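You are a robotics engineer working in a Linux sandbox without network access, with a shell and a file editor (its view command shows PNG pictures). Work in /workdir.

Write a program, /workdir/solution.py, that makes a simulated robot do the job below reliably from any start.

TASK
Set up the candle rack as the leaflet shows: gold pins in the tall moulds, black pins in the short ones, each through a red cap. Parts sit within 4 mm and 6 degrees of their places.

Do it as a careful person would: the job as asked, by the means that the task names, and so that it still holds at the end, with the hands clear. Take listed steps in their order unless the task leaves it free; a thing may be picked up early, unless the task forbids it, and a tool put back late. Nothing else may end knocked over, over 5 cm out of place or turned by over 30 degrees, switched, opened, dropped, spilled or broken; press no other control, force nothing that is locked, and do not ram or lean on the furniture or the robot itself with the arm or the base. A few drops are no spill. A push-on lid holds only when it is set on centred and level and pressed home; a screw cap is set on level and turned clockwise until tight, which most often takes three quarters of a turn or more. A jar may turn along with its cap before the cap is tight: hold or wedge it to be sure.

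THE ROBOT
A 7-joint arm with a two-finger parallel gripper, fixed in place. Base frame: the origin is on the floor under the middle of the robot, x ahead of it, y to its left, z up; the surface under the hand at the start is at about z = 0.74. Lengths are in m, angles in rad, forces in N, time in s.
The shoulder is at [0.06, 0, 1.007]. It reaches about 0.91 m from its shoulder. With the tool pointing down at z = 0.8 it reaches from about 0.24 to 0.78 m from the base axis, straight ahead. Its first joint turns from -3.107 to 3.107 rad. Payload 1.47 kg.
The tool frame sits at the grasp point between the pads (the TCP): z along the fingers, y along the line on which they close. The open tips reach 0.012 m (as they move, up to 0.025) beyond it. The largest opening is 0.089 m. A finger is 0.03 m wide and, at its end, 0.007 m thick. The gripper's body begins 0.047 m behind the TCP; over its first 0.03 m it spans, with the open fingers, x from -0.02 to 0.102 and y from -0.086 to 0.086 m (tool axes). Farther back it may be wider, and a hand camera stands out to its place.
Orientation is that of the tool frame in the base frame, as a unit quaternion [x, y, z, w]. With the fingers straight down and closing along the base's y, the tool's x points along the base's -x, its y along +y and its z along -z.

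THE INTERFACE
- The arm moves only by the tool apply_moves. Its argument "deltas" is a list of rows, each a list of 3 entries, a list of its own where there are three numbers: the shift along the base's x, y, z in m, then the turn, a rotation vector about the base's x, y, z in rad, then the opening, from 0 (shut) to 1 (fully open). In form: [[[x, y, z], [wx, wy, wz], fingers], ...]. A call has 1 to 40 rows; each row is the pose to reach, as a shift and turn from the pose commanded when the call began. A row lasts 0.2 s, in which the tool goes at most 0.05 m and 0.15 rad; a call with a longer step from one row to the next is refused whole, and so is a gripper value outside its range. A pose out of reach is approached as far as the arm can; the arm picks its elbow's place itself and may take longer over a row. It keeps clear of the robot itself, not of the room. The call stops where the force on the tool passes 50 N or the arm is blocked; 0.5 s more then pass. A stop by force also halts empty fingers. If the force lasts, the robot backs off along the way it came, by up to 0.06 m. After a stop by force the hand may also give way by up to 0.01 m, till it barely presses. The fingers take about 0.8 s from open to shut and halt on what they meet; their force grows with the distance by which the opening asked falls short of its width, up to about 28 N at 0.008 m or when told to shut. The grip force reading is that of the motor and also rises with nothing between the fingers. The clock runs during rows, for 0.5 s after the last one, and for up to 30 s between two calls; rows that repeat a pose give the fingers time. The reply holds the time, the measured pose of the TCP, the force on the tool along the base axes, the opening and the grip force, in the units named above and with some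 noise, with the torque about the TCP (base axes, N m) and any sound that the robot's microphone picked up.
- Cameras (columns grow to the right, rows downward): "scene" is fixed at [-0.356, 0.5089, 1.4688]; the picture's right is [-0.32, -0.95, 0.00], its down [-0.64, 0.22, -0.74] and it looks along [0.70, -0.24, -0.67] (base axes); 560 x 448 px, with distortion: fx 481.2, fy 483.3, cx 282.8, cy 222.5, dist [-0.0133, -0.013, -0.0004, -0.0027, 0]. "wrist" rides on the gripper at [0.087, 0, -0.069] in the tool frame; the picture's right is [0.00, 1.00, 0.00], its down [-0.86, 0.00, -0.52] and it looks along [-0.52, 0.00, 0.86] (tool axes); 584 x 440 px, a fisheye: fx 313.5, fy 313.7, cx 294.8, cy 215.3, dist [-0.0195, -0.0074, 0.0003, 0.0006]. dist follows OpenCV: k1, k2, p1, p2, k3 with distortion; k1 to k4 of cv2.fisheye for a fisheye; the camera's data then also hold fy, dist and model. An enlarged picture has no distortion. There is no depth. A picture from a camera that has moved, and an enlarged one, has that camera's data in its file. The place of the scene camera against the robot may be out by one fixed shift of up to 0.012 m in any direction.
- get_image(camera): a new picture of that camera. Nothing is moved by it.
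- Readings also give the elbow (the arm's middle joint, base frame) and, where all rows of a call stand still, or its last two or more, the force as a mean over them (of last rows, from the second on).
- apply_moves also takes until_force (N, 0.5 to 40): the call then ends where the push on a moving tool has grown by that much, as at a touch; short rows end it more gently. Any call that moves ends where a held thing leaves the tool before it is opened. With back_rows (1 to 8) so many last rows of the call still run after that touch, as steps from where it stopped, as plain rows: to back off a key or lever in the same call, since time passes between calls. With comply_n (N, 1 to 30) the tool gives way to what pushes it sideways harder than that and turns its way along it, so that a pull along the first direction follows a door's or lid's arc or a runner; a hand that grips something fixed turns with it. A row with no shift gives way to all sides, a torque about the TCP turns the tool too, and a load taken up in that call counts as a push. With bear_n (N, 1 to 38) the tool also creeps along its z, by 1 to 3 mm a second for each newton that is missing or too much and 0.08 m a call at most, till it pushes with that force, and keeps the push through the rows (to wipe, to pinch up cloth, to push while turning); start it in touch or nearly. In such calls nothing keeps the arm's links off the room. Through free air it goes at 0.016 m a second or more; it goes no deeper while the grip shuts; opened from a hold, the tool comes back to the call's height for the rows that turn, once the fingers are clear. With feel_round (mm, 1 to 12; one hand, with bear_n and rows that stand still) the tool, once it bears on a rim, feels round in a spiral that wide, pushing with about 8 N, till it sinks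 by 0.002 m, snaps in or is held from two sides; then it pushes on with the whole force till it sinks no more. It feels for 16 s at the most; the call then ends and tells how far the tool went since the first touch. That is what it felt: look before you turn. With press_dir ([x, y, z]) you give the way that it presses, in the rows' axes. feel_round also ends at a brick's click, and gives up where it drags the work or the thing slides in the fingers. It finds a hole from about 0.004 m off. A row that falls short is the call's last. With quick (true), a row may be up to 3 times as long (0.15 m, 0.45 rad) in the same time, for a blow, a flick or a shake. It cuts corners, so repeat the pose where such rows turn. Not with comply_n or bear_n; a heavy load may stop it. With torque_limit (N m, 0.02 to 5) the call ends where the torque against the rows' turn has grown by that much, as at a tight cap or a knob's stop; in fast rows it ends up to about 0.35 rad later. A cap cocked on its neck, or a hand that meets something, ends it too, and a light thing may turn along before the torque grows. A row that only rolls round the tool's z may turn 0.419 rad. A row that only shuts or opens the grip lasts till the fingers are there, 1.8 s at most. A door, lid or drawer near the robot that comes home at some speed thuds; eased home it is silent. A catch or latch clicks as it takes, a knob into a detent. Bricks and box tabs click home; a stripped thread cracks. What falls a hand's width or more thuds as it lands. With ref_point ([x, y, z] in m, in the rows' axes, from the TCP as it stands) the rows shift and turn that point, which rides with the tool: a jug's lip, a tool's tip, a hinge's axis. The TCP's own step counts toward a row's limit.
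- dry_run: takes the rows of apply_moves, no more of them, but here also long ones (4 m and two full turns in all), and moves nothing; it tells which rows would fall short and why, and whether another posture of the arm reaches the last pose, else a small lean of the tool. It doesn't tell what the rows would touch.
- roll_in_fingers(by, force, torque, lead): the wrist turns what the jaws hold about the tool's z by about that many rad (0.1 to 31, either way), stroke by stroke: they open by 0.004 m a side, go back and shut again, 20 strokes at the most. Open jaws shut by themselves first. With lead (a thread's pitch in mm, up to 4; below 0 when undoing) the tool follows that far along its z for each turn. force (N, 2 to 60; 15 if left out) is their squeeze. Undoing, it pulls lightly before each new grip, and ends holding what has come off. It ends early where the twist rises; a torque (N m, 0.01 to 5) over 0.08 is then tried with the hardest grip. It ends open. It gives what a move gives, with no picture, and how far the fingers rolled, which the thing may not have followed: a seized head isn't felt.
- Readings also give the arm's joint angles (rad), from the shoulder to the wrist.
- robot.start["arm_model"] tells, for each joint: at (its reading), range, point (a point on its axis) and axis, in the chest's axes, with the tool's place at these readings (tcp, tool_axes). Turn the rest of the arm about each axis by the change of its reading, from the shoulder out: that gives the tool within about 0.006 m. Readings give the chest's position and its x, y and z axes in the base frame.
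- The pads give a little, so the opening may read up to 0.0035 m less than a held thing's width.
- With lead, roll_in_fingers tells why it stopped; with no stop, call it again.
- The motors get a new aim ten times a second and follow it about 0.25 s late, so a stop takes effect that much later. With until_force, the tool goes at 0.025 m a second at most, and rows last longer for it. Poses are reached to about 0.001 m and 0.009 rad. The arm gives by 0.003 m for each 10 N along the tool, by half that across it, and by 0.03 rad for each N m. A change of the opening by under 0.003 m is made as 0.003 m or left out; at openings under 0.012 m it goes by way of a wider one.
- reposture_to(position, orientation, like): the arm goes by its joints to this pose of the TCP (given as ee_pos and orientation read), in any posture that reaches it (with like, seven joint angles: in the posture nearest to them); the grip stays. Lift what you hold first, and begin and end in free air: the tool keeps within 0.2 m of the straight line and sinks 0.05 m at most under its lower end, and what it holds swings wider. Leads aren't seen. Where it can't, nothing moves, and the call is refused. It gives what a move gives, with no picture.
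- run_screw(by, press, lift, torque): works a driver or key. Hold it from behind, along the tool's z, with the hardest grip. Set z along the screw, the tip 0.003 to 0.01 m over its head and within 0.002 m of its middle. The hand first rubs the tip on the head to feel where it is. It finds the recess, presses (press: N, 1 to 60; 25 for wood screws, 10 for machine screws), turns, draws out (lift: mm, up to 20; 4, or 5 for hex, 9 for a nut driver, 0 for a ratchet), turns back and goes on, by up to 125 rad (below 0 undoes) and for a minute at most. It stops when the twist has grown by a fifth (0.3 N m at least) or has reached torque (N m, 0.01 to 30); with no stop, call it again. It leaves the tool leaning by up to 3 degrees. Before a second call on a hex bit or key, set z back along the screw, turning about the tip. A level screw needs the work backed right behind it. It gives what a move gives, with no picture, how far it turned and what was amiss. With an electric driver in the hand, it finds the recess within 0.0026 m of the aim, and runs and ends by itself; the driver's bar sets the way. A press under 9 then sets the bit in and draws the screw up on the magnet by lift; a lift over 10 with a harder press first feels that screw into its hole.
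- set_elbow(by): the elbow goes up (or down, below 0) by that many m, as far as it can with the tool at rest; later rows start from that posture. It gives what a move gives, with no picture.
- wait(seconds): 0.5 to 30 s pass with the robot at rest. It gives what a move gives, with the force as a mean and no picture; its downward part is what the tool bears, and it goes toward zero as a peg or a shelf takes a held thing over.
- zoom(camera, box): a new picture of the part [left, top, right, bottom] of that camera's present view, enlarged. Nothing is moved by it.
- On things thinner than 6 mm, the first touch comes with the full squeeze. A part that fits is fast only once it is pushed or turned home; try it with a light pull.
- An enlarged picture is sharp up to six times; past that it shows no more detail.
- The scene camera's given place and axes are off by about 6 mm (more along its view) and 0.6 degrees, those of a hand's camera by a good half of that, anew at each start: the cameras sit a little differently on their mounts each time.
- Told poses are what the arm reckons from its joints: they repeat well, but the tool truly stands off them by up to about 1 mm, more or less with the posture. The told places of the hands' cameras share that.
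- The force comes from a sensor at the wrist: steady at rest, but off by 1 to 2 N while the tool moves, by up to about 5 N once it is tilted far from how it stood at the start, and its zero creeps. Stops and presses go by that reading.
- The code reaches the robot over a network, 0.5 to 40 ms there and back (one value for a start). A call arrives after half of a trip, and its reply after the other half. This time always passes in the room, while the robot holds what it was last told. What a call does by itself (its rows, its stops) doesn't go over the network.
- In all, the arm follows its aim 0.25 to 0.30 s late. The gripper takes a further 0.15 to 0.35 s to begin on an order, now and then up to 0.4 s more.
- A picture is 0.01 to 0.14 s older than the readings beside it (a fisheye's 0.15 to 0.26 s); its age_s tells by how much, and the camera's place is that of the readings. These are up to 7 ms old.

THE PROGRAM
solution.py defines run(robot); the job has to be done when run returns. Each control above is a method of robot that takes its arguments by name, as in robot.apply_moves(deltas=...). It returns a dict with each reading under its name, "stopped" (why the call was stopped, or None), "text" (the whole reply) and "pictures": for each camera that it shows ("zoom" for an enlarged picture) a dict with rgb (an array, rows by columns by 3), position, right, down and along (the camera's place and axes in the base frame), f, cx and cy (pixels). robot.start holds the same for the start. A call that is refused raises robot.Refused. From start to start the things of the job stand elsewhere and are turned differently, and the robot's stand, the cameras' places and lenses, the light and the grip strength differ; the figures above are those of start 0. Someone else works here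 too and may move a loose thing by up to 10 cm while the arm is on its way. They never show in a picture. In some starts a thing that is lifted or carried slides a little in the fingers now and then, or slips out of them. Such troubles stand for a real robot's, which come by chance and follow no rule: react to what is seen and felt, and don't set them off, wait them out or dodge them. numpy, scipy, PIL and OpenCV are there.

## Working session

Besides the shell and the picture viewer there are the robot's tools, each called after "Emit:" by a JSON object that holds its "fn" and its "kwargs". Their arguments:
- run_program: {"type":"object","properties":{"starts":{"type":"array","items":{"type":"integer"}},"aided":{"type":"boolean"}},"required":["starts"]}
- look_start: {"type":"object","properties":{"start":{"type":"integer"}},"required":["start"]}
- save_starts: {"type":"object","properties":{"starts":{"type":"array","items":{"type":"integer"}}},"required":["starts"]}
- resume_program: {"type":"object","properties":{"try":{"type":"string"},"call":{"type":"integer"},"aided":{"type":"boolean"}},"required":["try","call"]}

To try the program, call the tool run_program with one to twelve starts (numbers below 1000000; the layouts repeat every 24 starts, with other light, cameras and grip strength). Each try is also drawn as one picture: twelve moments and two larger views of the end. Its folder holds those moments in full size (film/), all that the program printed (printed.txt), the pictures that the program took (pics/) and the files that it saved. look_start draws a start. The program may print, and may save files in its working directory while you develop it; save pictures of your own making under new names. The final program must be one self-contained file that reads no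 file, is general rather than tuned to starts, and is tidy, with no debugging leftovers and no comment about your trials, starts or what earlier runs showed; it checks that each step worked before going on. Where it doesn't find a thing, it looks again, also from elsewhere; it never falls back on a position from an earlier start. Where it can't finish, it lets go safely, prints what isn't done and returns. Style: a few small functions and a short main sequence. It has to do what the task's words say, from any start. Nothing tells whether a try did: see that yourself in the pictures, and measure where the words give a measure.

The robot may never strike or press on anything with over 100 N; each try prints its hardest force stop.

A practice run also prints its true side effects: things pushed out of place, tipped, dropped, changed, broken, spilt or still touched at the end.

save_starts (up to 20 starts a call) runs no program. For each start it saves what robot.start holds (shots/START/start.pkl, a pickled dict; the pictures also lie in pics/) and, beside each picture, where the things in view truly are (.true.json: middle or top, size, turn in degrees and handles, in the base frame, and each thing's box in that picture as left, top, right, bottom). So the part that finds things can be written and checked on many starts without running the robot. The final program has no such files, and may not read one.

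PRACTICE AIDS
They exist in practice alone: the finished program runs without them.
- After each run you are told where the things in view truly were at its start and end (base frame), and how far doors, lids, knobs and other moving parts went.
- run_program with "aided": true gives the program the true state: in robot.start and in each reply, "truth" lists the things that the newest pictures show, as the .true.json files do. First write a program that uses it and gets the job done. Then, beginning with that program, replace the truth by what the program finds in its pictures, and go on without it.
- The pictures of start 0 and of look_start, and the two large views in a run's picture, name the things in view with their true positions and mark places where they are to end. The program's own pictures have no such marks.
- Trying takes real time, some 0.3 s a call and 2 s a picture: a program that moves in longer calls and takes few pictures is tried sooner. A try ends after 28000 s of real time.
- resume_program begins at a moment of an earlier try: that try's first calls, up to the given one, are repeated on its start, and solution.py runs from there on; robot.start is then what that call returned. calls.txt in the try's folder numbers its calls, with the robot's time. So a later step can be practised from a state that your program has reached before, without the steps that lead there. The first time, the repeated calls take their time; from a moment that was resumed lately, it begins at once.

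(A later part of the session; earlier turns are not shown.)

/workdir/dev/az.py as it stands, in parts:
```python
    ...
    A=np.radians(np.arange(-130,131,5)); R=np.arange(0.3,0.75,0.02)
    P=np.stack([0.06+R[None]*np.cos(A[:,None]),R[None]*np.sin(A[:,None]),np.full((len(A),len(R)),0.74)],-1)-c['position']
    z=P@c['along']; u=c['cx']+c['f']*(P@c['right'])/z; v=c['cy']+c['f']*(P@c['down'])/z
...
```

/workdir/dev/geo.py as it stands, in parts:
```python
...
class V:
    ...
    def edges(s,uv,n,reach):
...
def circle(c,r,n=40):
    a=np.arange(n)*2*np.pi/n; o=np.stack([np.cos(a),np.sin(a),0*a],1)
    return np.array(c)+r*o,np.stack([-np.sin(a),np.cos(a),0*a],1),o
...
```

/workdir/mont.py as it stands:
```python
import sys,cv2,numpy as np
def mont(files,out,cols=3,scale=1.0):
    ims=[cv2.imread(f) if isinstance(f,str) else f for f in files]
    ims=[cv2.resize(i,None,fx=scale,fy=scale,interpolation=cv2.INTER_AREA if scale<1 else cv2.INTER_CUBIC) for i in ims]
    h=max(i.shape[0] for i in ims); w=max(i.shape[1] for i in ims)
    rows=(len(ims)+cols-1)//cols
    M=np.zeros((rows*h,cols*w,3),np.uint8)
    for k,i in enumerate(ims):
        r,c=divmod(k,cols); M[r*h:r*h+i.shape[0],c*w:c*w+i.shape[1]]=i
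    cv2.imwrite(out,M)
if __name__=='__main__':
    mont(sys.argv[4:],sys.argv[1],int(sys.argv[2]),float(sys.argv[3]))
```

View /workdir/m.png

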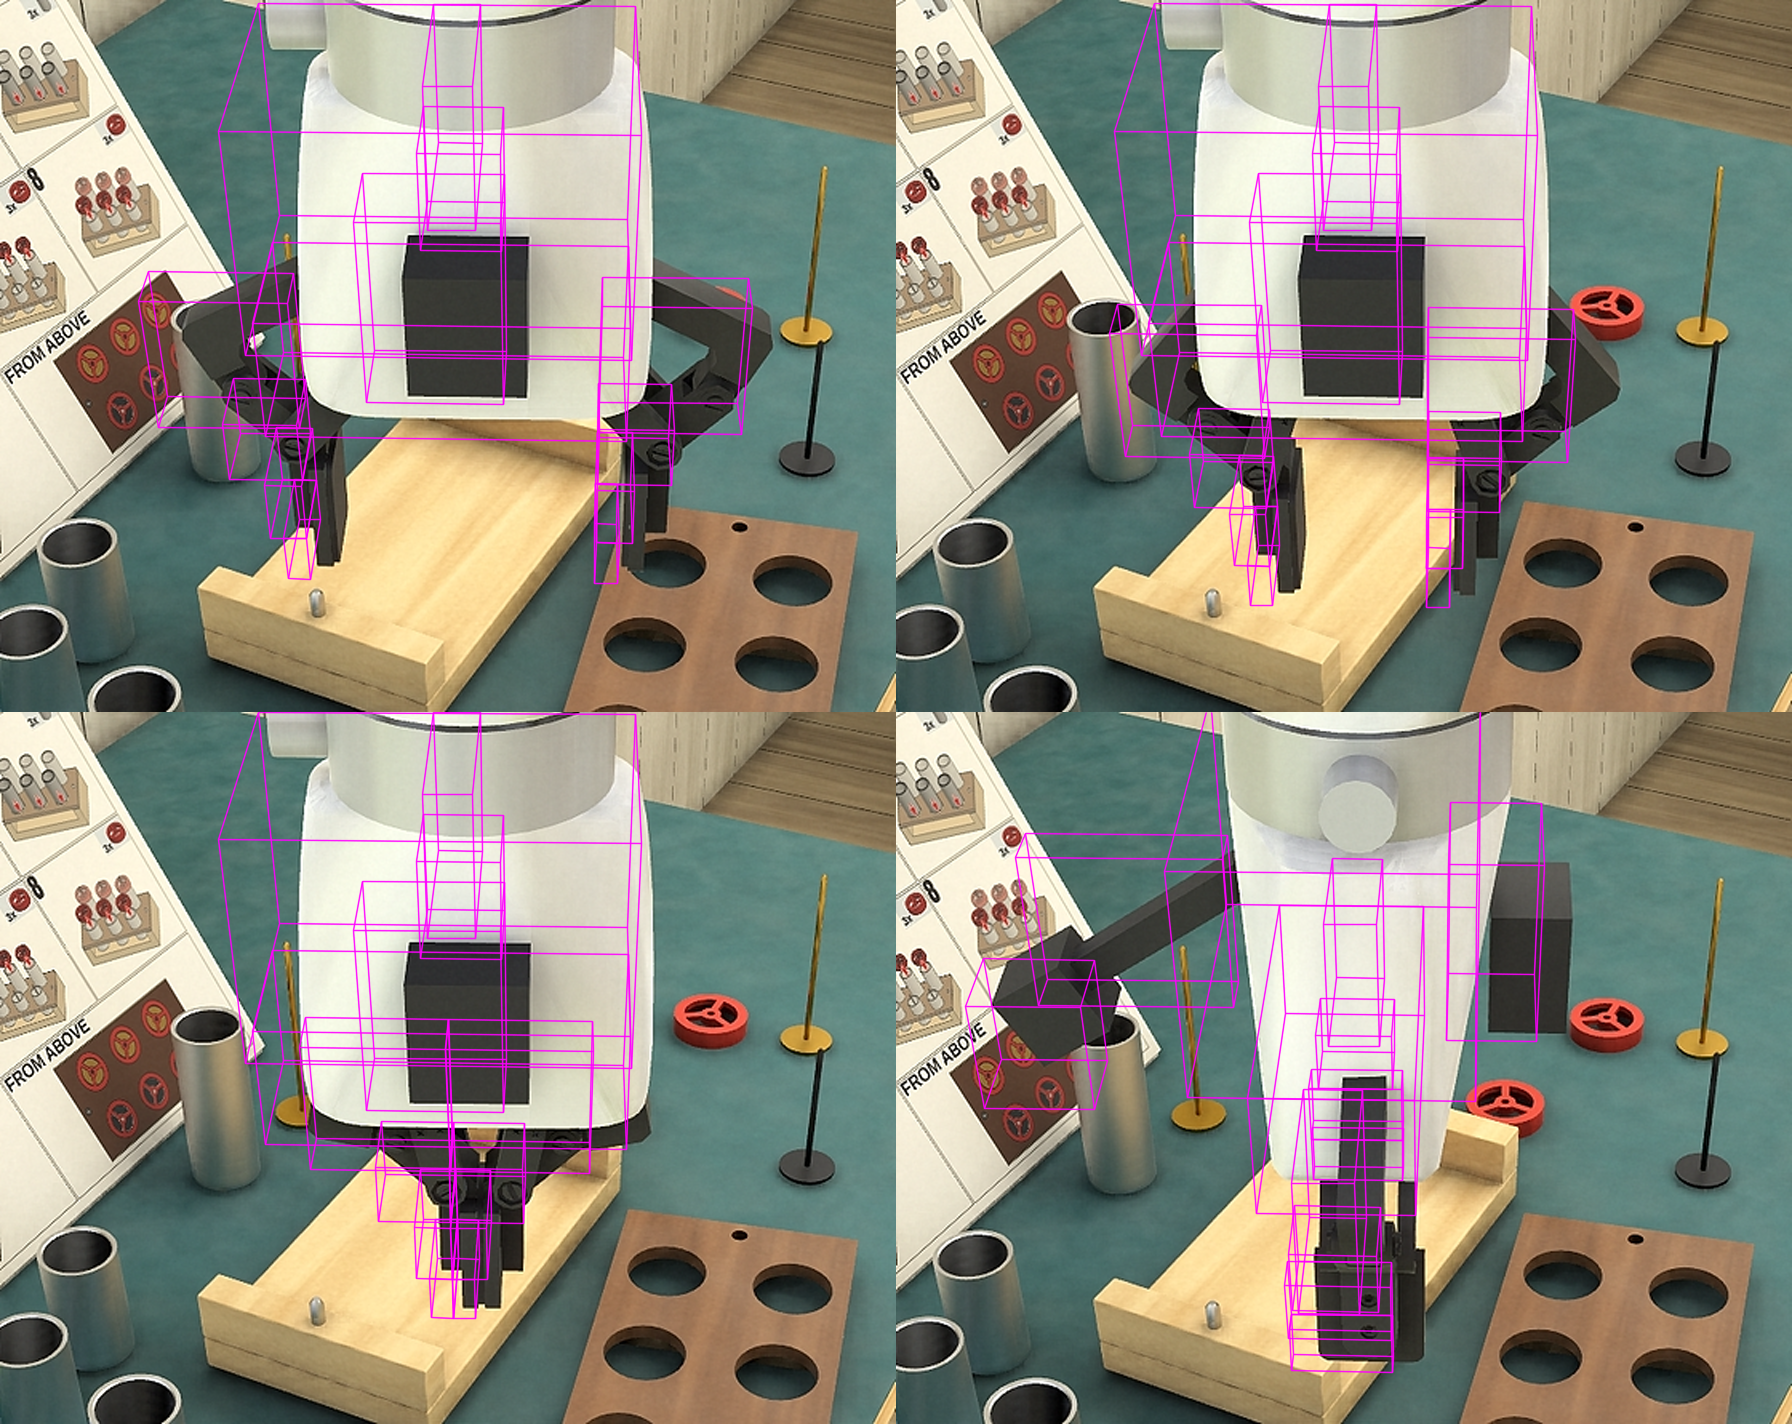

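```bash
mkdir -p /workdir/src && cd /workdir && cat > src/a_geometry.py <<'E'
"""Sets up the candle rack: plate, moulds, pins and caps, in the order of the leaflet.

Things are found and measured by fitting their edges in pictures of the wrist camera.
A pose is a 4 x 4 matrix; a thing's own frame has its origin in the middle of its underside.
"""
import itertools

import cv2
import numpy as np
from scipy.spatial.transform import Rotation

MM = 0.001
DEG = np.pi / 180
UP = np.array([0.0, 0.0, 1.0])


class Trouble(Exception):
    """A step did not work out."""


# ---------------------------------------------------------------- geometry

def pose(position=(0, 0, 0), turn=(0, 0, 0)):
    T = np.eye(4)
    T[:3, :3] = cv2.Rodrigues(np.array(turn, float))[0]
    T[:3, 3] = position
    return T


def shifted(T, by):
    return pose(by) @ T


def apply(T, points):
    return np.asarray(points) @ T[:3, :3].T + T[:3, 3]


def inverse(T):
    return np.linalg.inv(T)


def unit(v):
    return v / (np.linalg.norm(v, axis=-1, keepdims=True) + 1e-12)


def wrap(angle):
    return (angle + np.pi) % (2 * np.pi) - np.pi


def yaw_of(T):
    return np.arctan2(T[1, 0], T[0, 0])


def lean_of(T):
    return np.arccos(np.clip(T[2, 2], -1, 1))


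def apart(A, B):
    """Level distance between two poses."""
    return np.linalg.norm(A[:2, 3] - B[:2, 3])


def box(x0, x1, y0, y1, z0, z1):
    return [(x0 + x1) / 2, (y0 + y1) / 2, (z0 + z1) / 2,
            abs(x1 - x0) / 2, abs(y1 - y0) / 2, (z1 - z0) / 2, 0, 0]


def disc(radius, z0, z1, x=0, y=0, hole=False):
    return [x, y, (z0 + z1) / 2, radius, radius, (z1 - z0) / 2, 1, hole]


class Shape:
    """Upright boxes and discs, less holes (given in mm), and the level edges that they have."""

    def __init__(self, *parts):
        parts = np.array(parts, float)
        self.centres, self.halves = parts[:, :3] * MM, parts[:, 3:6] * MM
        self.round, self.hole = parts[:, 6] > 0, parts[:, 7] > 0
        self.low = (self.centres - self.halves).min(0)
        self.high = (self.centres + self.halves).max(0)
        outlines = [self._outline(k, side) for k in range(len(parts)) for side in (1, -1)]
        self.points, self.normals, self.on_top = (np.concatenate(a) for a in zip(*outlines))

    def _outline(self, k, side):
        a, b, c = self.halves[k]
        if self.round[k]:
            angles = np.linspace(0, 2 * np.pi, int(12 + a / MM * 2), endpoint=False)
            normals = np.stack([np.cos(angles), np.sin(angles), 0 * angles], 1)
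            points = a * normals
        else:
            xs, ys = (h * np.linspace(-0.9, 0.9, int(2 + h / MM / 3)) for h in (a, b))
            rows = [(x, s * b, 0, 0, s, 0) for s in (1, -1) for x in xs]
            rows += [(s * a, y, 0, s, 0, 0) for s in (1, -1) for y in ys]
            points, normals = np.hsplit(np.array(rows), 2)
        return (points + self.centres[k] + side * c * UP, -normals if self.hole[k] else normals,
                np.full(len(points), side > 0))

    def distance(self, points):
        """Signed distance of points from the surface."""
        q = np.abs(points[..., None, :] - self.centres)
        e = q - self.halves
        e[..., self.round, 0] = np.hypot(q[..., 0], q[..., 1])[..., self.round] - self.halves[self.round, 0]
        e[..., self.round, 1] = -1
        e[..., self.hole, 2] -= MM
        d = np.linalg.norm(np.maximum(e, 0), axis=-1) + np.minimum(e.max(-1), 0)
        return np.maximum(d[..., ~self.hole].min(-1), -d[..., self.hole].min(-1, initial=1))

    def skin(self, spacing=0.01):
        """Points spread over the surface."""
        clouds = []
        for centre, half, is_round in zip(*(a[~self.hole] for a in (self.centres, self.halves, self.round))):
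            grid = np.array(list(itertools.product(*(np.linspace(-1, 1, int(2 + 2 * h / spacing)) for h in half))))
            grid = grid[np.abs(grid).max(1) == 1]
            if is_round:
                grid[:, :2] /= np.maximum(1, np.hypot(grid[:, :1], grid[:, 1:2]))
            clouds.append(centre + grid * half)
        return np.concatenate(clouds)


class Thing:
    def __init__(self, kind, T, shape=None):
        self.kind, self.T, self.shape = kind, T, shape or SHAPES[kind]

    def distance(self, points, within=0.05):
        """Distance of points (base frame) from the thing; exact up to `within`."""
        local = apply(inverse(self.T), points)
        near = ((local > self.shape.low - within) & (local < self.shape.high + within)).all(-1)
        d = np.full(near.shape, float(within))
        d[near] = np.minimum(self.shape.distance(local[near]), within)
        return d


# ---------------------------------------------------------------- the kit and the hand

HOLES = [(x, y) for y in (37, -37) for x in (-74, 0, 74)]
SHAPES = {
    'rack': Shape(box(-128, 128, -72, 72, 4, 24), box(106, 128, -72, 72, 24, 54), box(-128, -106, -72, 72, 24, 54),
                  disc(3, 54, 71, x=117), disc(3, 54, 71, x=-117)),
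    'plate': Shape(box(-128, 128, -70, 70, 0, 9), *(disc(23, 0, 9, x, y, hole=True) for x, y in HOLES),
                   *(disc(4.6, 0, 9, x, hole=True) for x in (117, -117))),
    'tall mould': Shape(disc(22, 0, 110), disc(19, 4, 110, hole=True)),
    'short mould': Shape(disc(22, 0, 72), disc(19, 4, 72, hole=True)),
    'gold pin': Shape(disc(18, 0, 3), disc(2, 3, 130)),
    'black pin': Shape(disc(18, 0, 3), disc(2, 3, 92)),
    'cap': Shape(disc(26, 0, 13), disc(19, 9, 13, hole=True)),
    'leaflet': Shape(*(box(-212, 212, 0.5 * z, 200, z, z + 20) for z in range(0, 300, 20))),
}
E
cat > src/b_vision.py <<'E'


def fingertip(opening):
    """How far the fingertips reach beyond the TCP at that opening."""
    return np.interp(opening / MM, [0, 18, 36, 49, 58, 71, 89], [24, 24.7, 23.9, 22.4, 20.9, 18.2, 12]) * MM


def hand_shape(opening):
    """The gripper and its camera in the tool frame."""
    pad, tip = opening / 2 / MM, fingertip(opening) / MM
    finger = [(15, 7, 13, 0), (15, 13, 36, 13), (13, 21, 52, 36), (9, 34, 62, 46), (8, 48 - pad / 8, 95, 56)]
    return Shape(*(box(-x, x, s * pad, s * (pad + y), tip - back, tip - front)
                   for x, y, back, front in finger for s in (1, -1)),
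                 box(-23, 23, -50, 50, -85, -47), box(-40, 40, -52, 52, -230, -85),
                 box(-56, -30, -18, 18, -130, -78), box(71, 103, -12, 12, -88, -54), box(40, 80, -6, 6, -125, -80))


# ---------------------------------------------------------------- vision

class View:
    """A picture, its camera, and what of the robot stands in it. `mount` corrects the camera's told pose."""

    def __init__(self, picture, mount, hand=()):
        self.picture, self.mount, self.hand = picture, mount, list(hand)
        self.image = cv2.GaussianBlur(picture['rgb'].astype(np.float32), (0, 0), 0.8)
        self.told = pose(picture['position'])
        self.told[:3, :3] = Rotation.from_matrix(np.transpose([picture[k] for k in ('right', 'down', 'along')])).as_matrix()

    @property
    def eye(self):
        return (self.told @ self.mount)[:3, 3]

    def project(self, points, mount=None):
        q = apply(inverse(self.told @ (self.mount if mount is None else mount)), points)
        if self.picture.get('model') == 'fisheye':
            r = np.hypot(q[..., 0], q[..., 1]) + 1e-9
            angle = np.minimum(np.arctan2(r, q[..., 2]), 1.5)
            scale = angle * np.polyval([*self.picture['dist'][::-1], 1], angle ** 2) / r
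        else:
            scale = 1 / np.maximum(q[..., 2], MM)
        f = self.picture['f']
        return q[..., :2] * scale[..., None] * [f, self.picture.get('fy', f)] + [self.picture['cx'], self.picture['cy']]

    def sample(self, pixels, image=None):
        pixels = pixels.astype(np.float32)
        return cv2.remap(self.image if image is None else image, pixels[..., 0], pixels[..., 1],
                         cv2.INTER_LINEAR, borderMode=cv2.BORDER_REPLICATE)

    def frames(self, points):
        pixels = self.project(points)
        return ((pixels > 4) & (pixels < np.array(self.image.shape[1::-1]) - 5)).all(-1)

    def sees(self, points, others=(), own=None):
        """Which points lie in the picture, hidden neither by the hand, nor by others, nor by their own thing."""
        seen = self.frames(points)
        steps = np.arange(2.5 * MM, np.linalg.norm(points - self.eye, axis=1).min() - 0.04, 3 * MM)
        rays = points[:, None] + unit(self.eye - points)[:, None] * steps[:, None]
        for thing, margin in [(t, MM) for t in (*self.hand, *others)] + [(own, -0.1 * MM)] * bool(own):
            seen[seen] = thing.distance(rays[seen], 2 * MM).min(1, initial=1) > margin
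        return seen

    def colour(self, points):
        return np.median(self.sample(self.project(points)[None])[0], axis=0)

    def edges_near(self, points, tangents, reach):
        """The picture's edges within `reach` (m) of a model's: their pixels and normals, and which were found."""
        pixels = self.project(points)
        along = unit(self.project(points + 0.1 * MM * tangents) - pixels)
        across = along[:, ::-1] * [1, -1]
        span = max(2.0, reach * self.picture['f'] / np.linalg.norm(points.mean(0) - self.eye))
        steps = np.arange(-np.ceil(span) - 2, np.ceil(span) + 2.1, 0.5)
        line = pixels[:, None] + steps[:, None] * across[:, None]
        profile = sum(self.sample(line + k * along[:, None]) for k in (-2, -1, 0, 1, 2)) / 5
        slope = np.linalg.norm(profile[:, 2:] - profile[:, :-2], axis=-1)
        before, middle, after, steps = slope[:, :-2], slope[:, 1:-1], slope[:, 2:], steps[2:-2]
        peaks = middle * (middle >= before) * (middle > after)
        best = np.arange(len(points)), (peaks * np.exp(-(steps / span) ** 2)).argmax(1)
        bend = np.minimum(before[best] - 2 * middle[best] + after[best], -1e-6)
        offset = steps[best[1]] + np.clip(0.25 * (before[best] - after[best]) / bend, -0.5, 0.5)
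        return pixels + offset[:, None] * across, across, peaks[best] > 2.5


def visible_edges(thing, view, others):
    """Points and tangents, in the thing's frame, of those of its edges that the view shows."""
    shape = thing.shape
    eye = apply(inverse(thing.T), view.eye)
    facing = (shape.normals * unit(eye - shape.points)).sum(1) > 0.05
    keep = shape.on_top | facing
    points, tangents = shape.points[keep], np.cross(UP, shape.normals[keep])
    seen = view.sees(apply(thing.T, points), others, thing)
    return points[seen], tangents[seen]


def solve(residuals, count, scale):
    """Robust least squares; the unknowns are in units of their prior spread."""
    x = np.zeros(count)
    r0 = residuals(x)
    J = np.stack([(residuals(0.01 * e) - r0) / 0.01 for e in np.eye(count)], 1)
    for _ in range(12):
        weight = 0.1 / scale ** 2 / (1 + ((r0 + J @ x) / scale) ** 2) ** 2
        x = -np.linalg.solve(J.T * weight @ J + np.eye(count), J.T * weight @ r0)
    return x


def fit(thing, views, spread, others=(), reaches=(3, 1.5, 0.7, 0.4), mount_spread=(0,) * 6):
    """Moves a thing (by about `spread`: mm and degrees in its own frame) till its edges lie on those in the views.

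    With a mount_spread the camera's mount is fitted too. Returns the share of its edges that match.
    """
    spreads = np.array([*spread, *mount_spread]) * np.tile([MM] * 3 + [DEG] * 3, 2)
    free = np.flatnonzero(spreads)
    models = [(view, *visible_edges(thing, view, others)) for view in views]
    models = [model for model in models if len(model[1]) > 8]
    if not models:
        return 0.0
    mount = views[0].mount

    def changes(x):
        d = np.zeros(12)
        d[free] = x * spreads[free]
        return thing.T @ pose(d[:3], d[3:6]), mount @ pose(d[6:9], d[9:])

    def residuals(x):
        T, M = changes(x)
        return np.concatenate([np.where(found, ((view.project(apply(T, points), M) - pixels) * across).sum(1), 1e3)
                               for (view, points, _), (pixels, across, found) in zip(models, matches)])

    for reach in reaches:
        matches = [view.edges_near(apply(thing.T, points), tangents @ thing.T[:3, :3].T, reach * MM)
                   for view, points, tangents in models]
        pixel = np.mean([np.linalg.norm(thing.T[:3, 3] - view.eye) / view.picture['f'] for view, _, _ in models])
        scale = max(0.7, 0.5 * reach * MM / pixel)
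        thing.T, mount[:] = changes(solve(residuals, len(free), scale))
    return np.mean(np.abs(residuals(np.zeros(len(free)))) < max(0.8, 0.2 * MM / pixel))


# For each kind: the mix of red, green and blue in which it outshines the mat, the heights of its plainest
# edges above the table (mm), the height at which it rests (mm), and a test of the colour just inside these edges.
LOOKS = {
    'plate': ((1, -0.5, -0.5), (23,), 14, lambda r, g, b: r > 1.15 * g),
    'rack': ((1, 0, 0), (24, 54), 0, lambda r, g, b: r > 1.2 * b),
    'leaflet': ((0.3, 0, 0.7), (0,), 0, lambda r, g, b: min(r, b) > 0.75 * g > 60),
    'tall mould': ((1, 0, 0), (110,), 0, lambda r, g, b: r < 1.4 * g and b > 0.7 * g),
    'short mould': ((1, 0, 0), (72,), 0, lambda r, g, b: r < 1.4 * g and b > 0.7 * g),
    'gold pin': ((1, 0, -0.5), (3,), 0, lambda r, g, b: b < 0.6 * g and r < 1.8 * g),
    'black pin': ((1.5, -2, 0), (3,), 0, lambda r, g, b: 0.75 * g < r < 1.35 * g and g < 110),
    'cap': ((1, -0.5, -0.5), (13,), 0, lambda r, g, b: r > 1.7 * g),
}


def spot(kind, views, table, centre, span, step, yaws=(0.0,), count=1):
    """Slides a kind's outline over the views, as seen from above. Returns the best (score, thing) pairs."""
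    tint, heights, rest, _ = LOOKS[kind]
    shape = SHAPES[kind]
    axis = np.arange(-span, span, step)
    grid = np.stack(np.meshgrid(centre[0] + axis, centre[1] + axis, [table]), -1)[:, :, 0]
    fields, outlines = [], []
    for height in heights:
        field = 0
        for view in views:
            plane = grid + height * MM * UP
            tinted = cv2.GaussianBlur(view.picture['rgb'] @ np.float32(tint), (0, 0), step / (3 * MM))
            flat = cv2.GaussianBlur(view.sample(view.project(plane), tinted), (0, 0), 0.6)
            slope = np.stack(np.gradient(flat)[::-1], -1) * view.frames(plane)[..., None]
            field = field + slope / np.sqrt((slope ** 2).sum(-1, keepdims=True) + 25)
        fields.append(np.float32(field / np.maximum(1, np.linalg.norm(field, axis=-1, keepdims=True))))
        level = np.abs(shape.points[:, 2] - (height - rest) * MM) < 0.1 * MM
        level &= shape.distance(shape.points + MM * (UP + shape.normals)) > 1.2 * MM if height else shape.points[:, 1] == 0
        outlines.append((shape.points[level], shape.normals[level]))
    radius = int(np.hypot(*shape.high[:2]) / step) + 2
    scores = np.zeros((len(yaws), len(axis), len(axis)), np.float32)
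    for score, yaw in zip(scores, yaws):
        turn = pose(turn=yaw * UP)
        for field, (points, normals) in zip(fields, outlines):
            kernel = np.zeros((2 * radius + 1, 2 * radius + 1, 2), np.float32)
            columns, rows = (np.rint(apply(turn, points)[:, :2] / step).astype(int) + radius).T
            np.add.at(kernel, (rows, columns), -apply(turn, normals)[:, :2] / sum(len(p) for p, _ in outlines))
            score += sum(cv2.filter2D(field[..., k], -1, kernel[..., k], borderType=cv2.BORDER_CONSTANT) for k in (0, 1))
    best, found = scores.max(0), []
    for _ in range(count):
        at = np.unravel_index(best.argmax(), best.shape)
        found.append((best[at], Thing(kind, pose(grid[at] + rest * MM * UP, yaws[scores[:, at[0], at[1]].argmax()] * UP))))
        cv2.circle(best, (int(at[1]), int(at[0])), int(0.02 / step), -1, -1)
    return found
E
cat > dev/common.py <<'E'
import sys,glob,json,time,pickle,os
sys.path.insert(0,'/workdir'); sys.path.insert(0,'/workdir/dev')
import numpy as np, cv2
from mont import mont
def load(f):
    d=json.load(open(f.replace('.png','.json'))); d['rgb']=cv2.imread(f)[:,:,::-1].copy()
    return d
def source(): return ''.join(open(f).read() for f in sorted(glob.glob('/workdir/src/[a-y]_*.py')))
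def truth(s):
    T={}
    for f in glob.glob(f'/workdir/shots/{s%24}/pics/*.true.json'):
        for t in json.load(open(f))['things']: T[tuple(t['centre'])]=t
    return list(T.values())
E
cat > dev/t3.py <<'E'
from common import *
exec(source())
CAM=pose((0.087,0,-0.069)); CAM[:3,:3]=np.transpose([[0,1,0],[-0.857,0,-0.5153],[-0.5153,0,0.857]])
def views(s,pat,mount):
    out=[]
    for f in sorted(glob.glob(f'runs/008_start{s}/pics/*_{pat}.png')):
        if '000_' in f: continue
        v=View(load(f),mount); v.hand=[Thing('hand',v.told@inverse(CAM),hand_shape(0.0888))]; out.append(v)
    return out
if __name__=='__main__':
  res={}
  for s in range(12):
    mount=np.eye(4); W=views(s,'wrist',mount); Z=views(s,'zoom',mount); t=time.time()
    c=spot('plate',W,0.74,(0.3,0.1),0.7,0.004,np.arange(0,180,3)*DEG,3); t1=time.time()
    pl=c[0][1]; tr=[t for t in truth(s) if t['name']=='hole plate'][0]
    print(s,[round(float(a),2) for a,_ in c],np.round((pl.T[:3,3]-tr['centre'])*1000,1),round(yaw_of(pl.T)/DEG-tr['yaw'],1),end=' ')
    q=fit(pl,Z,(10,10,10,0,0,3),reaches=(12,8,5,3,1.5,0.7,0.4,0.4),mount_spread=(5,5,8,1,1,1))
    print('q',round(q,2),np.round((pl.T[:3,3]-tr['centre'])*1000,1),round(yaw_of(pl.T)/DEG-tr['yaw'],1),np.round(mount[:3,3]*1000,1),np.round(cv2.Rodrigues(mount[:3,:3])[0].ravel()/DEG,2),round(t1-t,1),round(time.time()-t1,1))
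    res[s]=(mount,pl.T)
  pickle.dump(res,open('dev/cal.pkl','wb'))
E
python3 dev/t3.py
```

```text
0 [0.97, 0.97, 0.95] [148. 117.  -4.] 166.0 q 0.21 [144.2 114.6  -5.5] 166.4 [-1.2  6.7  9.6] [ 1.25 -0.19 -0.48] 0.6 0.1
1 [0.98, 0.98, 0.96] [201. 145.  -4.] 185.0 q 0.28 [201.3 143.1  -5.3] 183.5 [-0.9  3.3 -4.9] [ 0.83 -0.02 -0.11] 0.5 0.1
2 [0.96, 0.93, 0.91] [ 2.  5. -4.] 181.0 q 0.91 [-0.4 -0.6 -4.9] 178.8 [ 2.7  1.3 -0.8] [0.02 0.11 0.51] 0.6 0.3
3 [0.99, 0.88, 0.85] [ 1.  8. -4.] 181.0 q 0.93 [-0.3  0.6 -4.9] 179.9 [ 3.7 -0.3 -2. ] [-0.14  0.01  0.13] 0.5 0.3
4 [0.98, 0.96, 0.96] [-3. -3. -4.] 179.0 q 0.92 [-0.4  0.6 -4.6] 179.7 [-0.9 -4.1  3.2] [ 0.08 -0.34  0.23] 0.6 0.3
5 [0.96, 0.96, 0.91] [219. -20.  -4.] 155.0 q 0.24 [218.4 -19.9  -2.6] 155.6 [ 0.7 -1.4 -8.3] [0.09 0.02 0.21] 0.6 0.1
6 [0.99, 0.93, 0.84] [ 1. -1. -4.] 180.0 q 0.94 [ 0.   0.1 -5. ] 180.2 [-3.   0.4 -2.7] [ 0.36 -0.01 -0.27] 0.6 0.3
7 [0.97, 0.97, 0.86] [203.  48.  -4.] 177.0 q 0.28 [193.4  46.5   1.4] 177.2 [ 2.7 -0.5  1. ] [ 0.19 -0.65 -0.31] 0.6 0.1
8 [0.99, 0.96, 0.94] [ 3.  0. -4.] 179.0 q 0.91 [-0.3 -0.8 -4.9] 180.2 [0.4 2.8 1.4] [ 0.07  0.2  -0.47] 0.6 0.3
9 [0.98, 0.87, 0.82] [ 9. -2. -4.] 178.0 q 0.91 [ 0.5 -0.4 -5.5] 179.9 [-0.3  2.3  0.5] [-0.3   0.01  0.05] 0.5 0.3
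10 [0.97, 0.96, 0.95] [153. 118.  -4.] 171.0 q 0.28 [145.2 112.7  -2.1] 169.1 [ 0.4  0.6 11. ] [-0.1  -0.34  0.21] 0.6 0.1
11 [0.97, 0.93, 0.91] [195. 126.  -4.] 167.0 q 0.28 [198.1 124.3  -1.9] 165.3 [-3.3 -2.3 -9.7] [-0.12  0.04 -0.03] 0.6 0.1
```

```bash
cd /workdir && python3 - <<'E'
s=open('src/b_vision.py').read()
s=s.replace("""        level &= shape.distance(shape.points + MM * (UP + shape.normals)) > 1.2 * MM if height else shape.points[:, 1] == 0
""","""        level &= shape.distance(shape.points + MM * (UP - shape.normals)) > 0 if height else shape.points[:, 1] == 0
""")
s=s.replace("""        level = np.abs(shape.points[:, 2] - (height - rest) * MM) < 0.1 * MM
""","""        level = (np.abs(shape.points[:, 2] - (height - rest) * MM) < 0.1 * MM) & (shape.on_top == (height > 0))
""")
open('src/b_vision.py','w').write(s)
E
python3 dev/t3.py
cat > dev/t4.py <<'E'
from t3 import *
cal=pickle.load(open('dev/cal.pkl','rb'))
ims=[]
for s in range(12):
    mount,PT=cal[s]; W=views(s,'wrist',mount); table=PT[2,3]-0.014; t=time.time()
    c=spot('rack',W,table,(0.4,0.15),0.6,0.004,np.arange(0,180,3)*DEG,3); rk=c[0][1]
    tr=[t for t in truth(s) if t['name']=='candle rack'][0]
    q=fit(rk,W,(5,5,0,0,0,2),reaches=(6,3,2,1))
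    print(s,[round(float(a),2) for a,_ in c],round(q,2),np.round((rk.T[:3,3]-tr['centre'])*1000,1)[:2],round(wrap(2*(yaw_of(rk.T)-tr['yaw']*DEG))/2/DEG,1),end=' ')
    az=np.arctan2(rk.T[1,3],rk.T[0,3])
    c=spot('leaflet',W,table,rk.T[:2,3]+0.2*np.array([np.cos(az),np.sin(az)]),0.5,0.004,az-np.pi/2+np.arange(-70,70,1.5)*DEG,3); lf=c[0][1]
    print([round(float(a),2) for a,_ in c],np.round(apply(inverse(rk.T),lf.T[:3,3]),2),round((yaw_of(lf.T)-az)/DEG+90),round(time.time()-t,1))
    v=W[2]; im=v.picture['rgb'][:,:,::-1].copy()
    for th in(rk,lf):
        for p in v.project(apply(th.T,th.shape.points[(th.shape.points[:,1]<0.19)&(~th.shape.on_top|(th is rk))])): cv2.circle(im,tuple(p.astype(int)),1,(255,0,255),-1)
    ims.append(im)
mont(ims,'m.png',4,0.8)
E
python3 dev/t4.py
```

```text
0 [0.92, 0.68, 0.59] [ 4.  1. -4.] 178.0 q 0.92 [-0.8  1.5 -5.1] 179.4 [-0.6 -0.1 -5.8] [ 0.01 -0.18  0.01] 0.7 0.3
1 [0.93, 0.64, 0.63] [ 1.  1. -4.] 179.0 q 0.92 [-0.2 -1.2 -5. ] 180.4 [-1.1  0.  -2.5] [-0.05  0.23 -0.69] 0.6 0.4
2 [0.9, 0.65, 0.6] [-2.  5. -4.] 181.0 q 0.91 [-0.4 -0.6 -4.9] 178.8 [ 2.7  1.3 -0.7] [0.02 0.11 0.5 ] 0.6 0.3
3 [0.94, 0.66, 0.6] [ 1.  8. -4.] 181.0 q 0.93 [-0.3  0.6 -4.9] 179.9 [ 3.7 -0.3 -2. ] [-0.14  0.01  0.13] 0.6 0.3
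4 [0.95, 0.66, 0.65] [-3. -3. -4.] 179.0 q 0.92 [-0.4  0.6 -4.6] 179.7 [-0.9 -4.1  3.2] [ 0.08 -0.34  0.23] 0.6 0.3
5 [0.88, 0.65, 0.6] [ 7.  0. -4.] 179.0 q 0.88 [ 1.4 -0.2 -6.4] 180.5 [-2.5  2.4 -5.7] [ 0.12  0.66 -0.65] 0.6 0.3
6 [0.95, 0.71, 0.65] [-3. -1. -4.] 180.0 q 0.95 [ 0.   0.1 -5. ] 180.2 [-3.   0.4 -2.7] [ 0.36 -0.01 -0.27] 0.6 0.3
7 [0.87, 0.66, 0.62] [ 7.  0. -4.] 180.0 q 0.92 [-0.3 -0.7 -5.1] 180.5 [-3.6  2.4 -9. ] [ 0.02  0.54 -1.38] 0.5 0.3
8 [0.93, 0.66, 0.65] [ 3.  4. -4.] 179.0 q 0.91 [-0.3 -0.8 -4.9] 180.2 [0.4 2.8 1.4] [ 0.07  0.19 -0.46] 0.6 0.3
9 [0.91, 0.64, 0.58] [ 9. -2. -4.] 181.0 q 0.91 [ 0.5 -0.4 -5.5] 179.9 [-0.3  2.3  0.5] [-0.3   0.01  0.05] 0.6 0.3
10 [0.93, 0.67, 0.65] [ 1.  2. -4.] 180.0 q 0.91 [-0.9 -0.6 -4.4] 180.1 [-1.2  0.5 -2. ] [-0.04 -0.01 -0.01] 0.6 0.3
11 [0.89, 0.65, 0.61] [11. 10. -4.] 179.0 q 0.43 [ 2.8  0.3 -5.5] 180.1 [ 1.1  4.6 -1.1] [-0.57 -0.08 -0.28] 0.6 0.4
0 [0.97, 0.54, 0.53] 0.59 [-0.9  2.7] -0.1 [0.99, 0.99, 0.99] [ 0.02 -0.22  0.  ] 14 2.0
1 [0.97, 0.53, 0.52] 0.51 [-2.3 -1.6] 0.2 [0.99, 0.99, 0.98] [-0.02 -0.13  0.  ] 12 1.9
2 [0.95, 0.67, 0.64] 0.44 [-1.1 -1.1] -0.9 [1.0, 0.97, 0.95] [ 0.09 -0.23  0.  ] -12 1.9
3 [0.83, 0.48, 0.47] 0.39 [0.8 0.9] -0.4 [1.0, 1.0, 1.0] [ 0.   -0.18  0.  ] -18 1.9
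4 [0.95, 0.69, 0.57] 0.59 [0.5 1.8] -0.5 [1.0, 1.0, 0.97] [ 0.01 -0.22  0.  ] -4 1.7
5 [0.94, 0.58, 0.56] 0.49 [ 0.7 -1.4] 1.1 [1.0, 1.0, 0.99] [ 0.16 -0.12  0.  ] 27 1.7
6 [0.88, 0.51, 0.49] 0.62 [-0.1 -0.1] -0.2 [1.0, 1.0, 0.99] [ 0.07 -0.23  0.  ] -18 1.7
7 [0.94, 0.66, 0.57] 0.5 [ 0.4 -1.7] 0.6 [0.99, 0.98, 0.98] [ 0.11 -0.11  0.  ] -1 1.7
8 [0.96, 0.58, 0.56] 0.52 [1.  0.8] 0.5 [1.0, 1.0, 0.98] [-0.05 -0.23  0.  ] 2 1.7
9 [0.82, 0.53, 0.48] 0.56 [ 0.8 -0.3] -0.3 [1.0, 1.0, 1.0] [ 0.03 -0.23  0.  ] 16 1.7
10 [0.96, 0.66, 0.59] 0.6 [-0.7 -0.5] -0.5 [1.0, 1.0, 0.99] [-0.13 -0.13  0.  ] 10 1.7
11 [0.95, 0.63, 0.57] 0.62 [2.1 0.1] 0.5 [1.0, 1.0, 0.99] [ 0.1  -0.15  0.  ] 6 1.8
```

View /workdir/m.png

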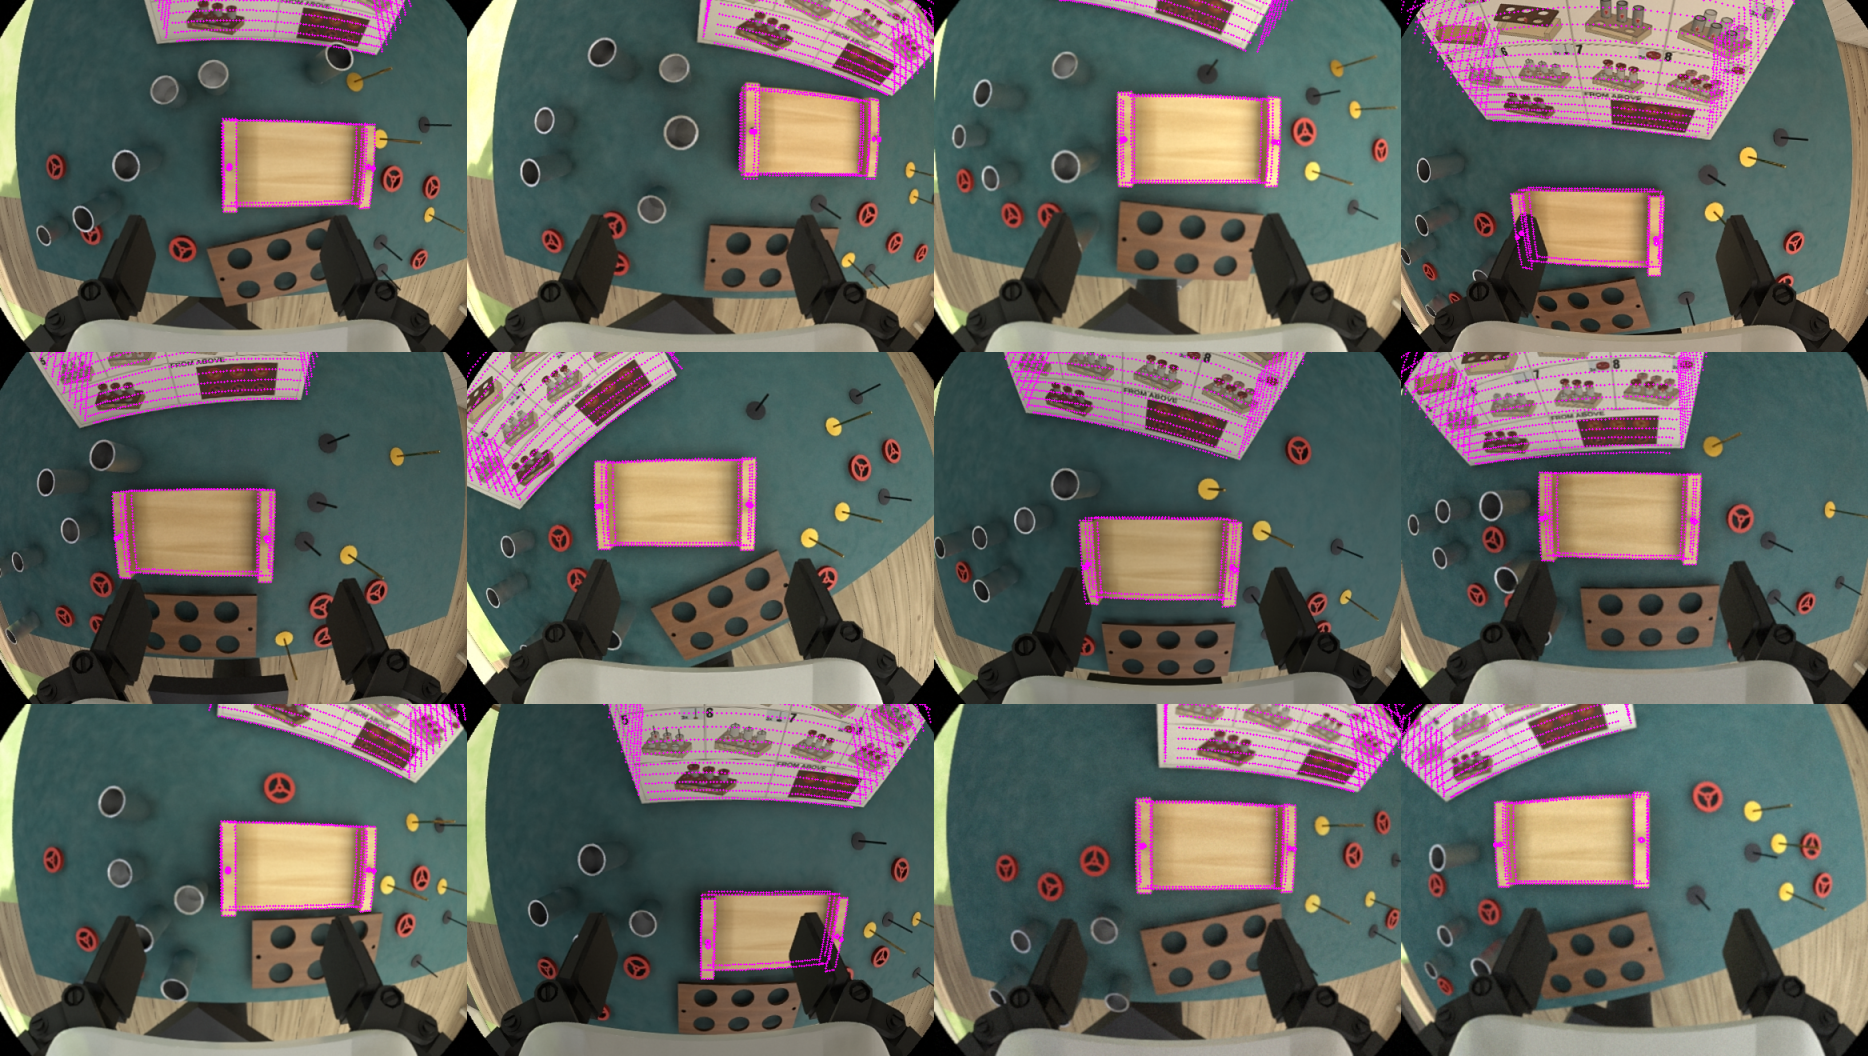

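```bash
cd /workdir && python3 - <<'E'
s=open('src/b_vision.py').read()
s=s.replace("""        field = 0
        for view in views:
            plane = grid + height * MM * UP
""","""        plane, field, cover = grid + height * MM * UP, 0, 0
        for view in views:
            framed = view.frames(plane)[..., None]
""")
s=s.replace("""-1) * view.frames(plane)[..., None]
            field = field + slope / np.sqrt((slope ** 2).sum(-1, keepdims=True) + 25)
        fields.append(np.float32(field / np.maximum(1, np.linalg.norm(field, axis=-1, keepdims=True))))
""","""-1) * framed
            field, cover = field + slope / np.sqrt((slope ** 2).sum(-1, keepdims=True) + contrast ** 2), cover + framed
        fields.append(np.float32(field / np.maximum(1, cover)))
""")
s=s.replace("""    shape = SHAPES[kind]
    axis""","""    shape, contrast = SHAPES[kind], 30 if kind == 'leaflet' else 8
    axis""")
open('src/b_vision.py','w').write(s)
s=open('dev/t3.py').read()
s=s.replace("reaches=(12,8,5,3,1.5,0.7,0.4,0.4)","reaches=(15,12,10,8,6,4,3,1.5,0.7,0.4,0.4)").replace("fit(pl,Z,","fit(pl,Z+W,")
open('dev/t3.py','w').write(s)
E
python3 dev/t3.py; python3 dev/t4.py
cat > dev/t5.py <<'E'
from t3 import *
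cal=pickle.load(open('dev/cal.pkl','rb'))
PARTS=['tall mould','short mould','gold pin','black pin','cap']
print(set(t['name'] for t in truth(0)))
good={k:[] for k in PARTS}; bad={k:[] for k in PARTS}
for s in range(12):
    mount,PT=cal[s]; W=views(s,'wrist',mount); table=PT[2,3]-0.014; t=time.time(); T=truth(s)
    for k in PARTS:
        C=[]
        for v in W:
            for sc,th in spot(k,[v],table,v.eye[:2],0.36,0.0015,count=7):
                if sc>0.35: C.append((sc,th,v))
        C.sort(key=lambda c:-c[0]); K=[]
        for c in C:
            if all(apart(c[1].T,d[1].T)>0.02 for d in K): K.append(c)
        for sc,th,v in K:
            sh=th.shape; m=sh.on_top&(abs(sh.points[:,2]-LOOKS[k][1][0]*MM)<1e-4)&((sh.points*sh.normals).sum(1)>0.01)
            col=v.colour(apply(th.T,(sh.points-sh.normals*(1.5 if 'mould' in k else 3.5)*MM)[m]))
            d=min([np.linalg.norm(np.array(t['centre'][:2])-th.T[:2,3]) for t in T if all(w in t['name'] for w in k.split())] or [1])
            (good if d<0.006 else bad)[k].append((round(float(sc),2),s,bool(LOOKS[k][3](*col)),col.astype(int).tolist(),round(d*1000)))
for k in PARTS:
    print(k,len(good[k]),'good lowest',sorted(good[k])[:5],'colourfail',[g for g in good[k] if not g[2]])
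    print('    bad',sorted([b for b in bad[k] if b[2]])[::-1][:8]); print('    bad by colour',sorted([b for b in bad[k] if not b[2]])[::-1][:4])
E
python3 dev/t5.py
```

```text
0 [0.36, 0.26, 0.25] [ 4.  1. -4.] 178.0 q 0.76 [-0.8  1.5 -5.2] 179.7 [-1.7 -0.8 -5.7] [-0.11  0.05 -0.25] 0.7 0.8
1 [0.41, 0.29, 0.29] [ 1.  1. -4.] 179.0 q 0.78 [-0.2 -1.2 -4.9] 179.8 [ 0.1 -0.4 -2.5] [-0.14 -0.01 -0.16] 0.6 0.7
2 [0.33, 0.25, 0.21] [-2.  5. -4.] 181.0 q 0.72 [-0.4 -0.6 -5. ] 179.8 [ 0.6  0.5 -0.6] [-0.11  0.53 -0.34] 0.5 0.7
3 [0.53, 0.37, 0.36] [ 1.  8. -4.] 181.0 q 0.82 [-0.3  0.6 -4.8] 180.4 [ 2.6 -0.4 -2.1] [-0.16  0.23 -0.34] 0.5 0.8
4 [0.43, 0.31, 0.29] [-3. -3. -4.] 179.0 q 0.8 [-0.4  0.6 -4.6] 179.9 [-1.8 -4.6  3.3] [-0.02 -0.15  0.01] 0.6 0.8
5 [0.3, 0.22, 0.2] [ 7. -4. -4.] 179.0 q 0.71 [ 1.4 -0.2 -6.5] 179.6 [-0.8  1.7 -5.6] [-0.01  0.31  0.07] 0.6 0.8
6 [0.5, 0.35, 0.34] [ 1. -1. -4.] 180.0 q 0.76 [ 0.   0.1 -5. ] 180.2 [-3.1  0.3 -2.7] [ 0.35  0.01 -0.27] 0.6 0.7
7 [0.27, 0.21, 0.18] [ 7.  0. -4.] 180.0 q 0.73 [-0.3 -0.6 -5.2] 179.6 [-1.8  1.3 -8.8] [-0.19  0.17 -0.53] 0.6 0.7
8 [0.43, 0.32, 0.28] [ 3.  0. -4.] 179.0 q 0.76 [-0.3 -0.8 -4.9] 179.7 [1.1 2.2 1.5] [-0.05  0.05  0.03] 0.6 0.8
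9 [0.41, 0.32, 0.26] [ 9. -2. -4.] 181.0 q 0.76 [ 0.5 -0.4 -5.6] 180.0 [-0.7  1.3  0.7] [-0.49  0.09 -0.05] 0.6 0.7
10 [0.38, 0.28, 0.26] [ 1.  2. -4.] 180.0 q 0.75 [-0.9 -0.5 -4.4] 180.4 [-2.   0.3 -2. ] [-0.08  0.15 -0.24] 0.6 0.8
11 [0.28, 0.22, 0.2] [11. 10. -4.] 182.0 q 0.76 [ 0.5 -0.3 -4.9] 180.2 [-0.3  6.2 -0.8] [-0.67 -0.03 -0.36] 0.6 0.7
0 [0.77, 0.36, 0.35] 0.78 [-1.1  2. ] 0.1 [0.6, 0.6, 0.57] [ 0.02 -0.22  0.  ] 14 1.8
1 [0.78, 0.35, 0.34] 0.74 [-1.  -1.1] -0.3 [0.66, 0.64, 0.63] [-0.02 -0.13  0.  ] 12 1.6
2 [0.8, 0.4, 0.34] 0.76 [-0.7 -0.8] 0.0 [0.71, 0.68, 0.68] [ 0.1  -0.23  0.  ] -12 1.6
3 [0.44, 0.24, 0.23] 0.56 [ 0.  -0.1] -0.0 [0.7, 0.69, 0.69] [-0.   -0.18  0.  ] -17 1.6
4 [0.73, 0.35, 0.32] 0.75 [0.4 1.4] -0.4 [0.63, 0.61, 0.61] [ 0.01 -0.22  0.  ] -4 1.5
5 [0.76, 0.35, 0.32] 0.67 [ 0.9 -1.8] 0.3 [0.68, 0.67, 0.64] [ 0.17 -0.12  0.  ] 28 1.5
6 [0.58, 0.26, 0.26] 0.62 [-0.1 -0.2] -0.2 [0.62, 0.61, 0.59] [ 0.08 -0.23  0.  ] -17 1.6
7 [0.7, 0.33, 0.33] 0.68 [ 0.5 -1.3] -0.3 [0.59, 0.58, 0.57] [ 0.09 -0.11  0.  ] -1 1.6
8 [0.75, 0.33, 0.31] 0.73 [ 0.1 -0.3] -0.0 [0.7, 0.7, 0.68] [-0.06 -0.23  0.  ] 2 1.6
9 [0.45, 0.21, 0.21] 0.56 [ 0.6 -0.5] -0.3 [0.66, 0.66, 0.65] [ 0.01 -0.24  0.  ] 17 1.6
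10 [0.79, 0.37, 0.36] 0.74 [-0.7 -0.5] -0.2 [0.68, 0.66, 0.66] [-0.11 -0.14  0.  ] 10 1.6
11 [0.78, 0.37, 0.34] 0.72 [-0.2 -0.2] 0.6 [0.7, 0.69, 0.68] [ 0.09 -0.16  0.  ] 6 1.6
{'short candle mould', 'tall candle mould', 'hole plate', 'centring cap', 'long wick pin', 'short wick pin', 'candle rack'}
tall mould 36 good lowest [(0.88, 10, True, [177, 181, 179], 0), (0.89, 0, True, [150, 149, 139], 3), (0.89, 7, True, [161, 162, 158], 2), (0.91, 7, True, [146, 147, 142], 1), (0.91, 8, True, [177, 185, 182], 1)] colourfail []
    bad [(0.44, 10, True, [152, 154, 145], 78), (0.44, 10, True, [142, 142, 138], 65), (0.43, 5, True, [147, 116, 94], 77), (0.42, 9, True, [101, 110, 107], 76), (0.42, 5, True, [99, 108, 102], 99), (0.4, 11, True, [132, 150, 151], 55), (0.4, 9, True, [104, 109, 106], 145), (0.4, 1, True, [103, 110, 106], 134)]
    bad by colour [(0.38, 3, False, [107, 76, 55], 292), (0.35, 4, False, [96, 67, 49], 304)]
short mould 24 good lowest [(0.39, 5, True, [172, 173, 160], 1), (0.72, 10, True, [107, 106, 105], 1), (0.84, 9, True, [137, 137, 132], 2), (0.85, 7, True, [120, 121, 120], 0), (0.87, 2, True, [142, 147, 143], 2)] colourfail []
    bad [(0.98, 3, True, [201, 198, 192], 142), (0.96, 9, True, [138, 140, 138], 183), (0.95, 4, True, [138, 140, 144], 111), (0.94, 10, True, [141, 141, 136], 170), (0.94, 8, True, [172, 176, 170], 116), (0.94, 5, True, [157, 162, 157], 138), (0.93, 1, True, [145, 146, 139], 214), (0.93, 0, True, [140, 142, 135], 386)]
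    bad by colour [(0.58, 6, False, [195, 91, 83], 602), (0.56, 9, False, [149, 77, 71], 90), (0.56, 7, False, [180, 83, 75], 647), (0.56, 5, False, [195, 79, 68], 465)]
gold pin 0 good lowest [] colourfail []
    bad [(0.98, 11, True, [236, 195, 82], 1000), (0.98, 8, True, [214, 181, 75], 1000), (0.98, 5, True, [238, 197, 79], 1000), (0.98, 3, True, [251, 211, 94], 1000), (0.98, 2, True, [248, 208, 87], 1000), (0.98, 1, True, [244, 202, 86], 1000), (0.98, 1, True, [238, 186, 72], 1000), (0.98, 0, True, [210, 164, 61], 1000)]
    bad by colour [(0.75, 5, False, [171, 73, 62], 1000), (0.72, 4, False, [149, 61, 52], 1000), (0.71, 6, False, [173, 86, 80], 1000), (0.69, 2, False, [145, 66, 57], 1000)]
black pin 0 good lowest [] colourfail []
    bad [(0.93, 5, True, [129, 102, 39], 1000), (0.93, 1, True, [135, 102, 36], 1000), (0.92, 5, True, [142, 109, 40], 1000), (0.92, 5, True, [122, 96, 39], 1000), (0.92, 5, True, [38, 43, 42], 1000), (0.92, 2, True, [115, 89, 36], 1000), (0.91, 10, True, [109, 84, 35], 1000), (0.91, 8, True, [105, 82, 34], 1000)]
    bad by colour [(0.92, 11, False, [144, 115, 50], 1000), (0.92, 8, False, [145, 115, 42], 1000), (0.92, 2, False, [179, 140, 53], 1000), (0.92, 1, False, [172, 133, 48], 1000)]
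cap 48 good lowest [(0.88, 9, True, [149, 61, 53], 1), (0.89, 6, True, [165, 73, 66], 1), (0.9, 5, True, [177, 79, 70], 2), (0.9, 9, True, [165, 76, 68], 1), (0.9, 11, True, [164, 63, 56], 1)] colourfail []
    bad [(0.95, 5, True, [204, 80, 68], 313), (0.95, 3, True, [237, 86, 72], 115), (0.95, 3, True, [232, 84, 69], 164), (0.94, 9, True, [197, 75, 65], 112), (0.94, 6, True, [211, 80, 70], 85), (0.94, 5, True, [204, 83, 72], 105), (0.94, 4, True, [185, 75, 66], 138), (0.94, 2, True, [218, 85, 71], 237)]
    bad by colour [(0.45, 3, False, [156, 150, 143], 118), (0.41, 3, False, [125, 120, 115], 128), (0.4, 1, False, [131, 128, 125], 84), (0.39, 1, False, [124, 122, 116], 235)]
```

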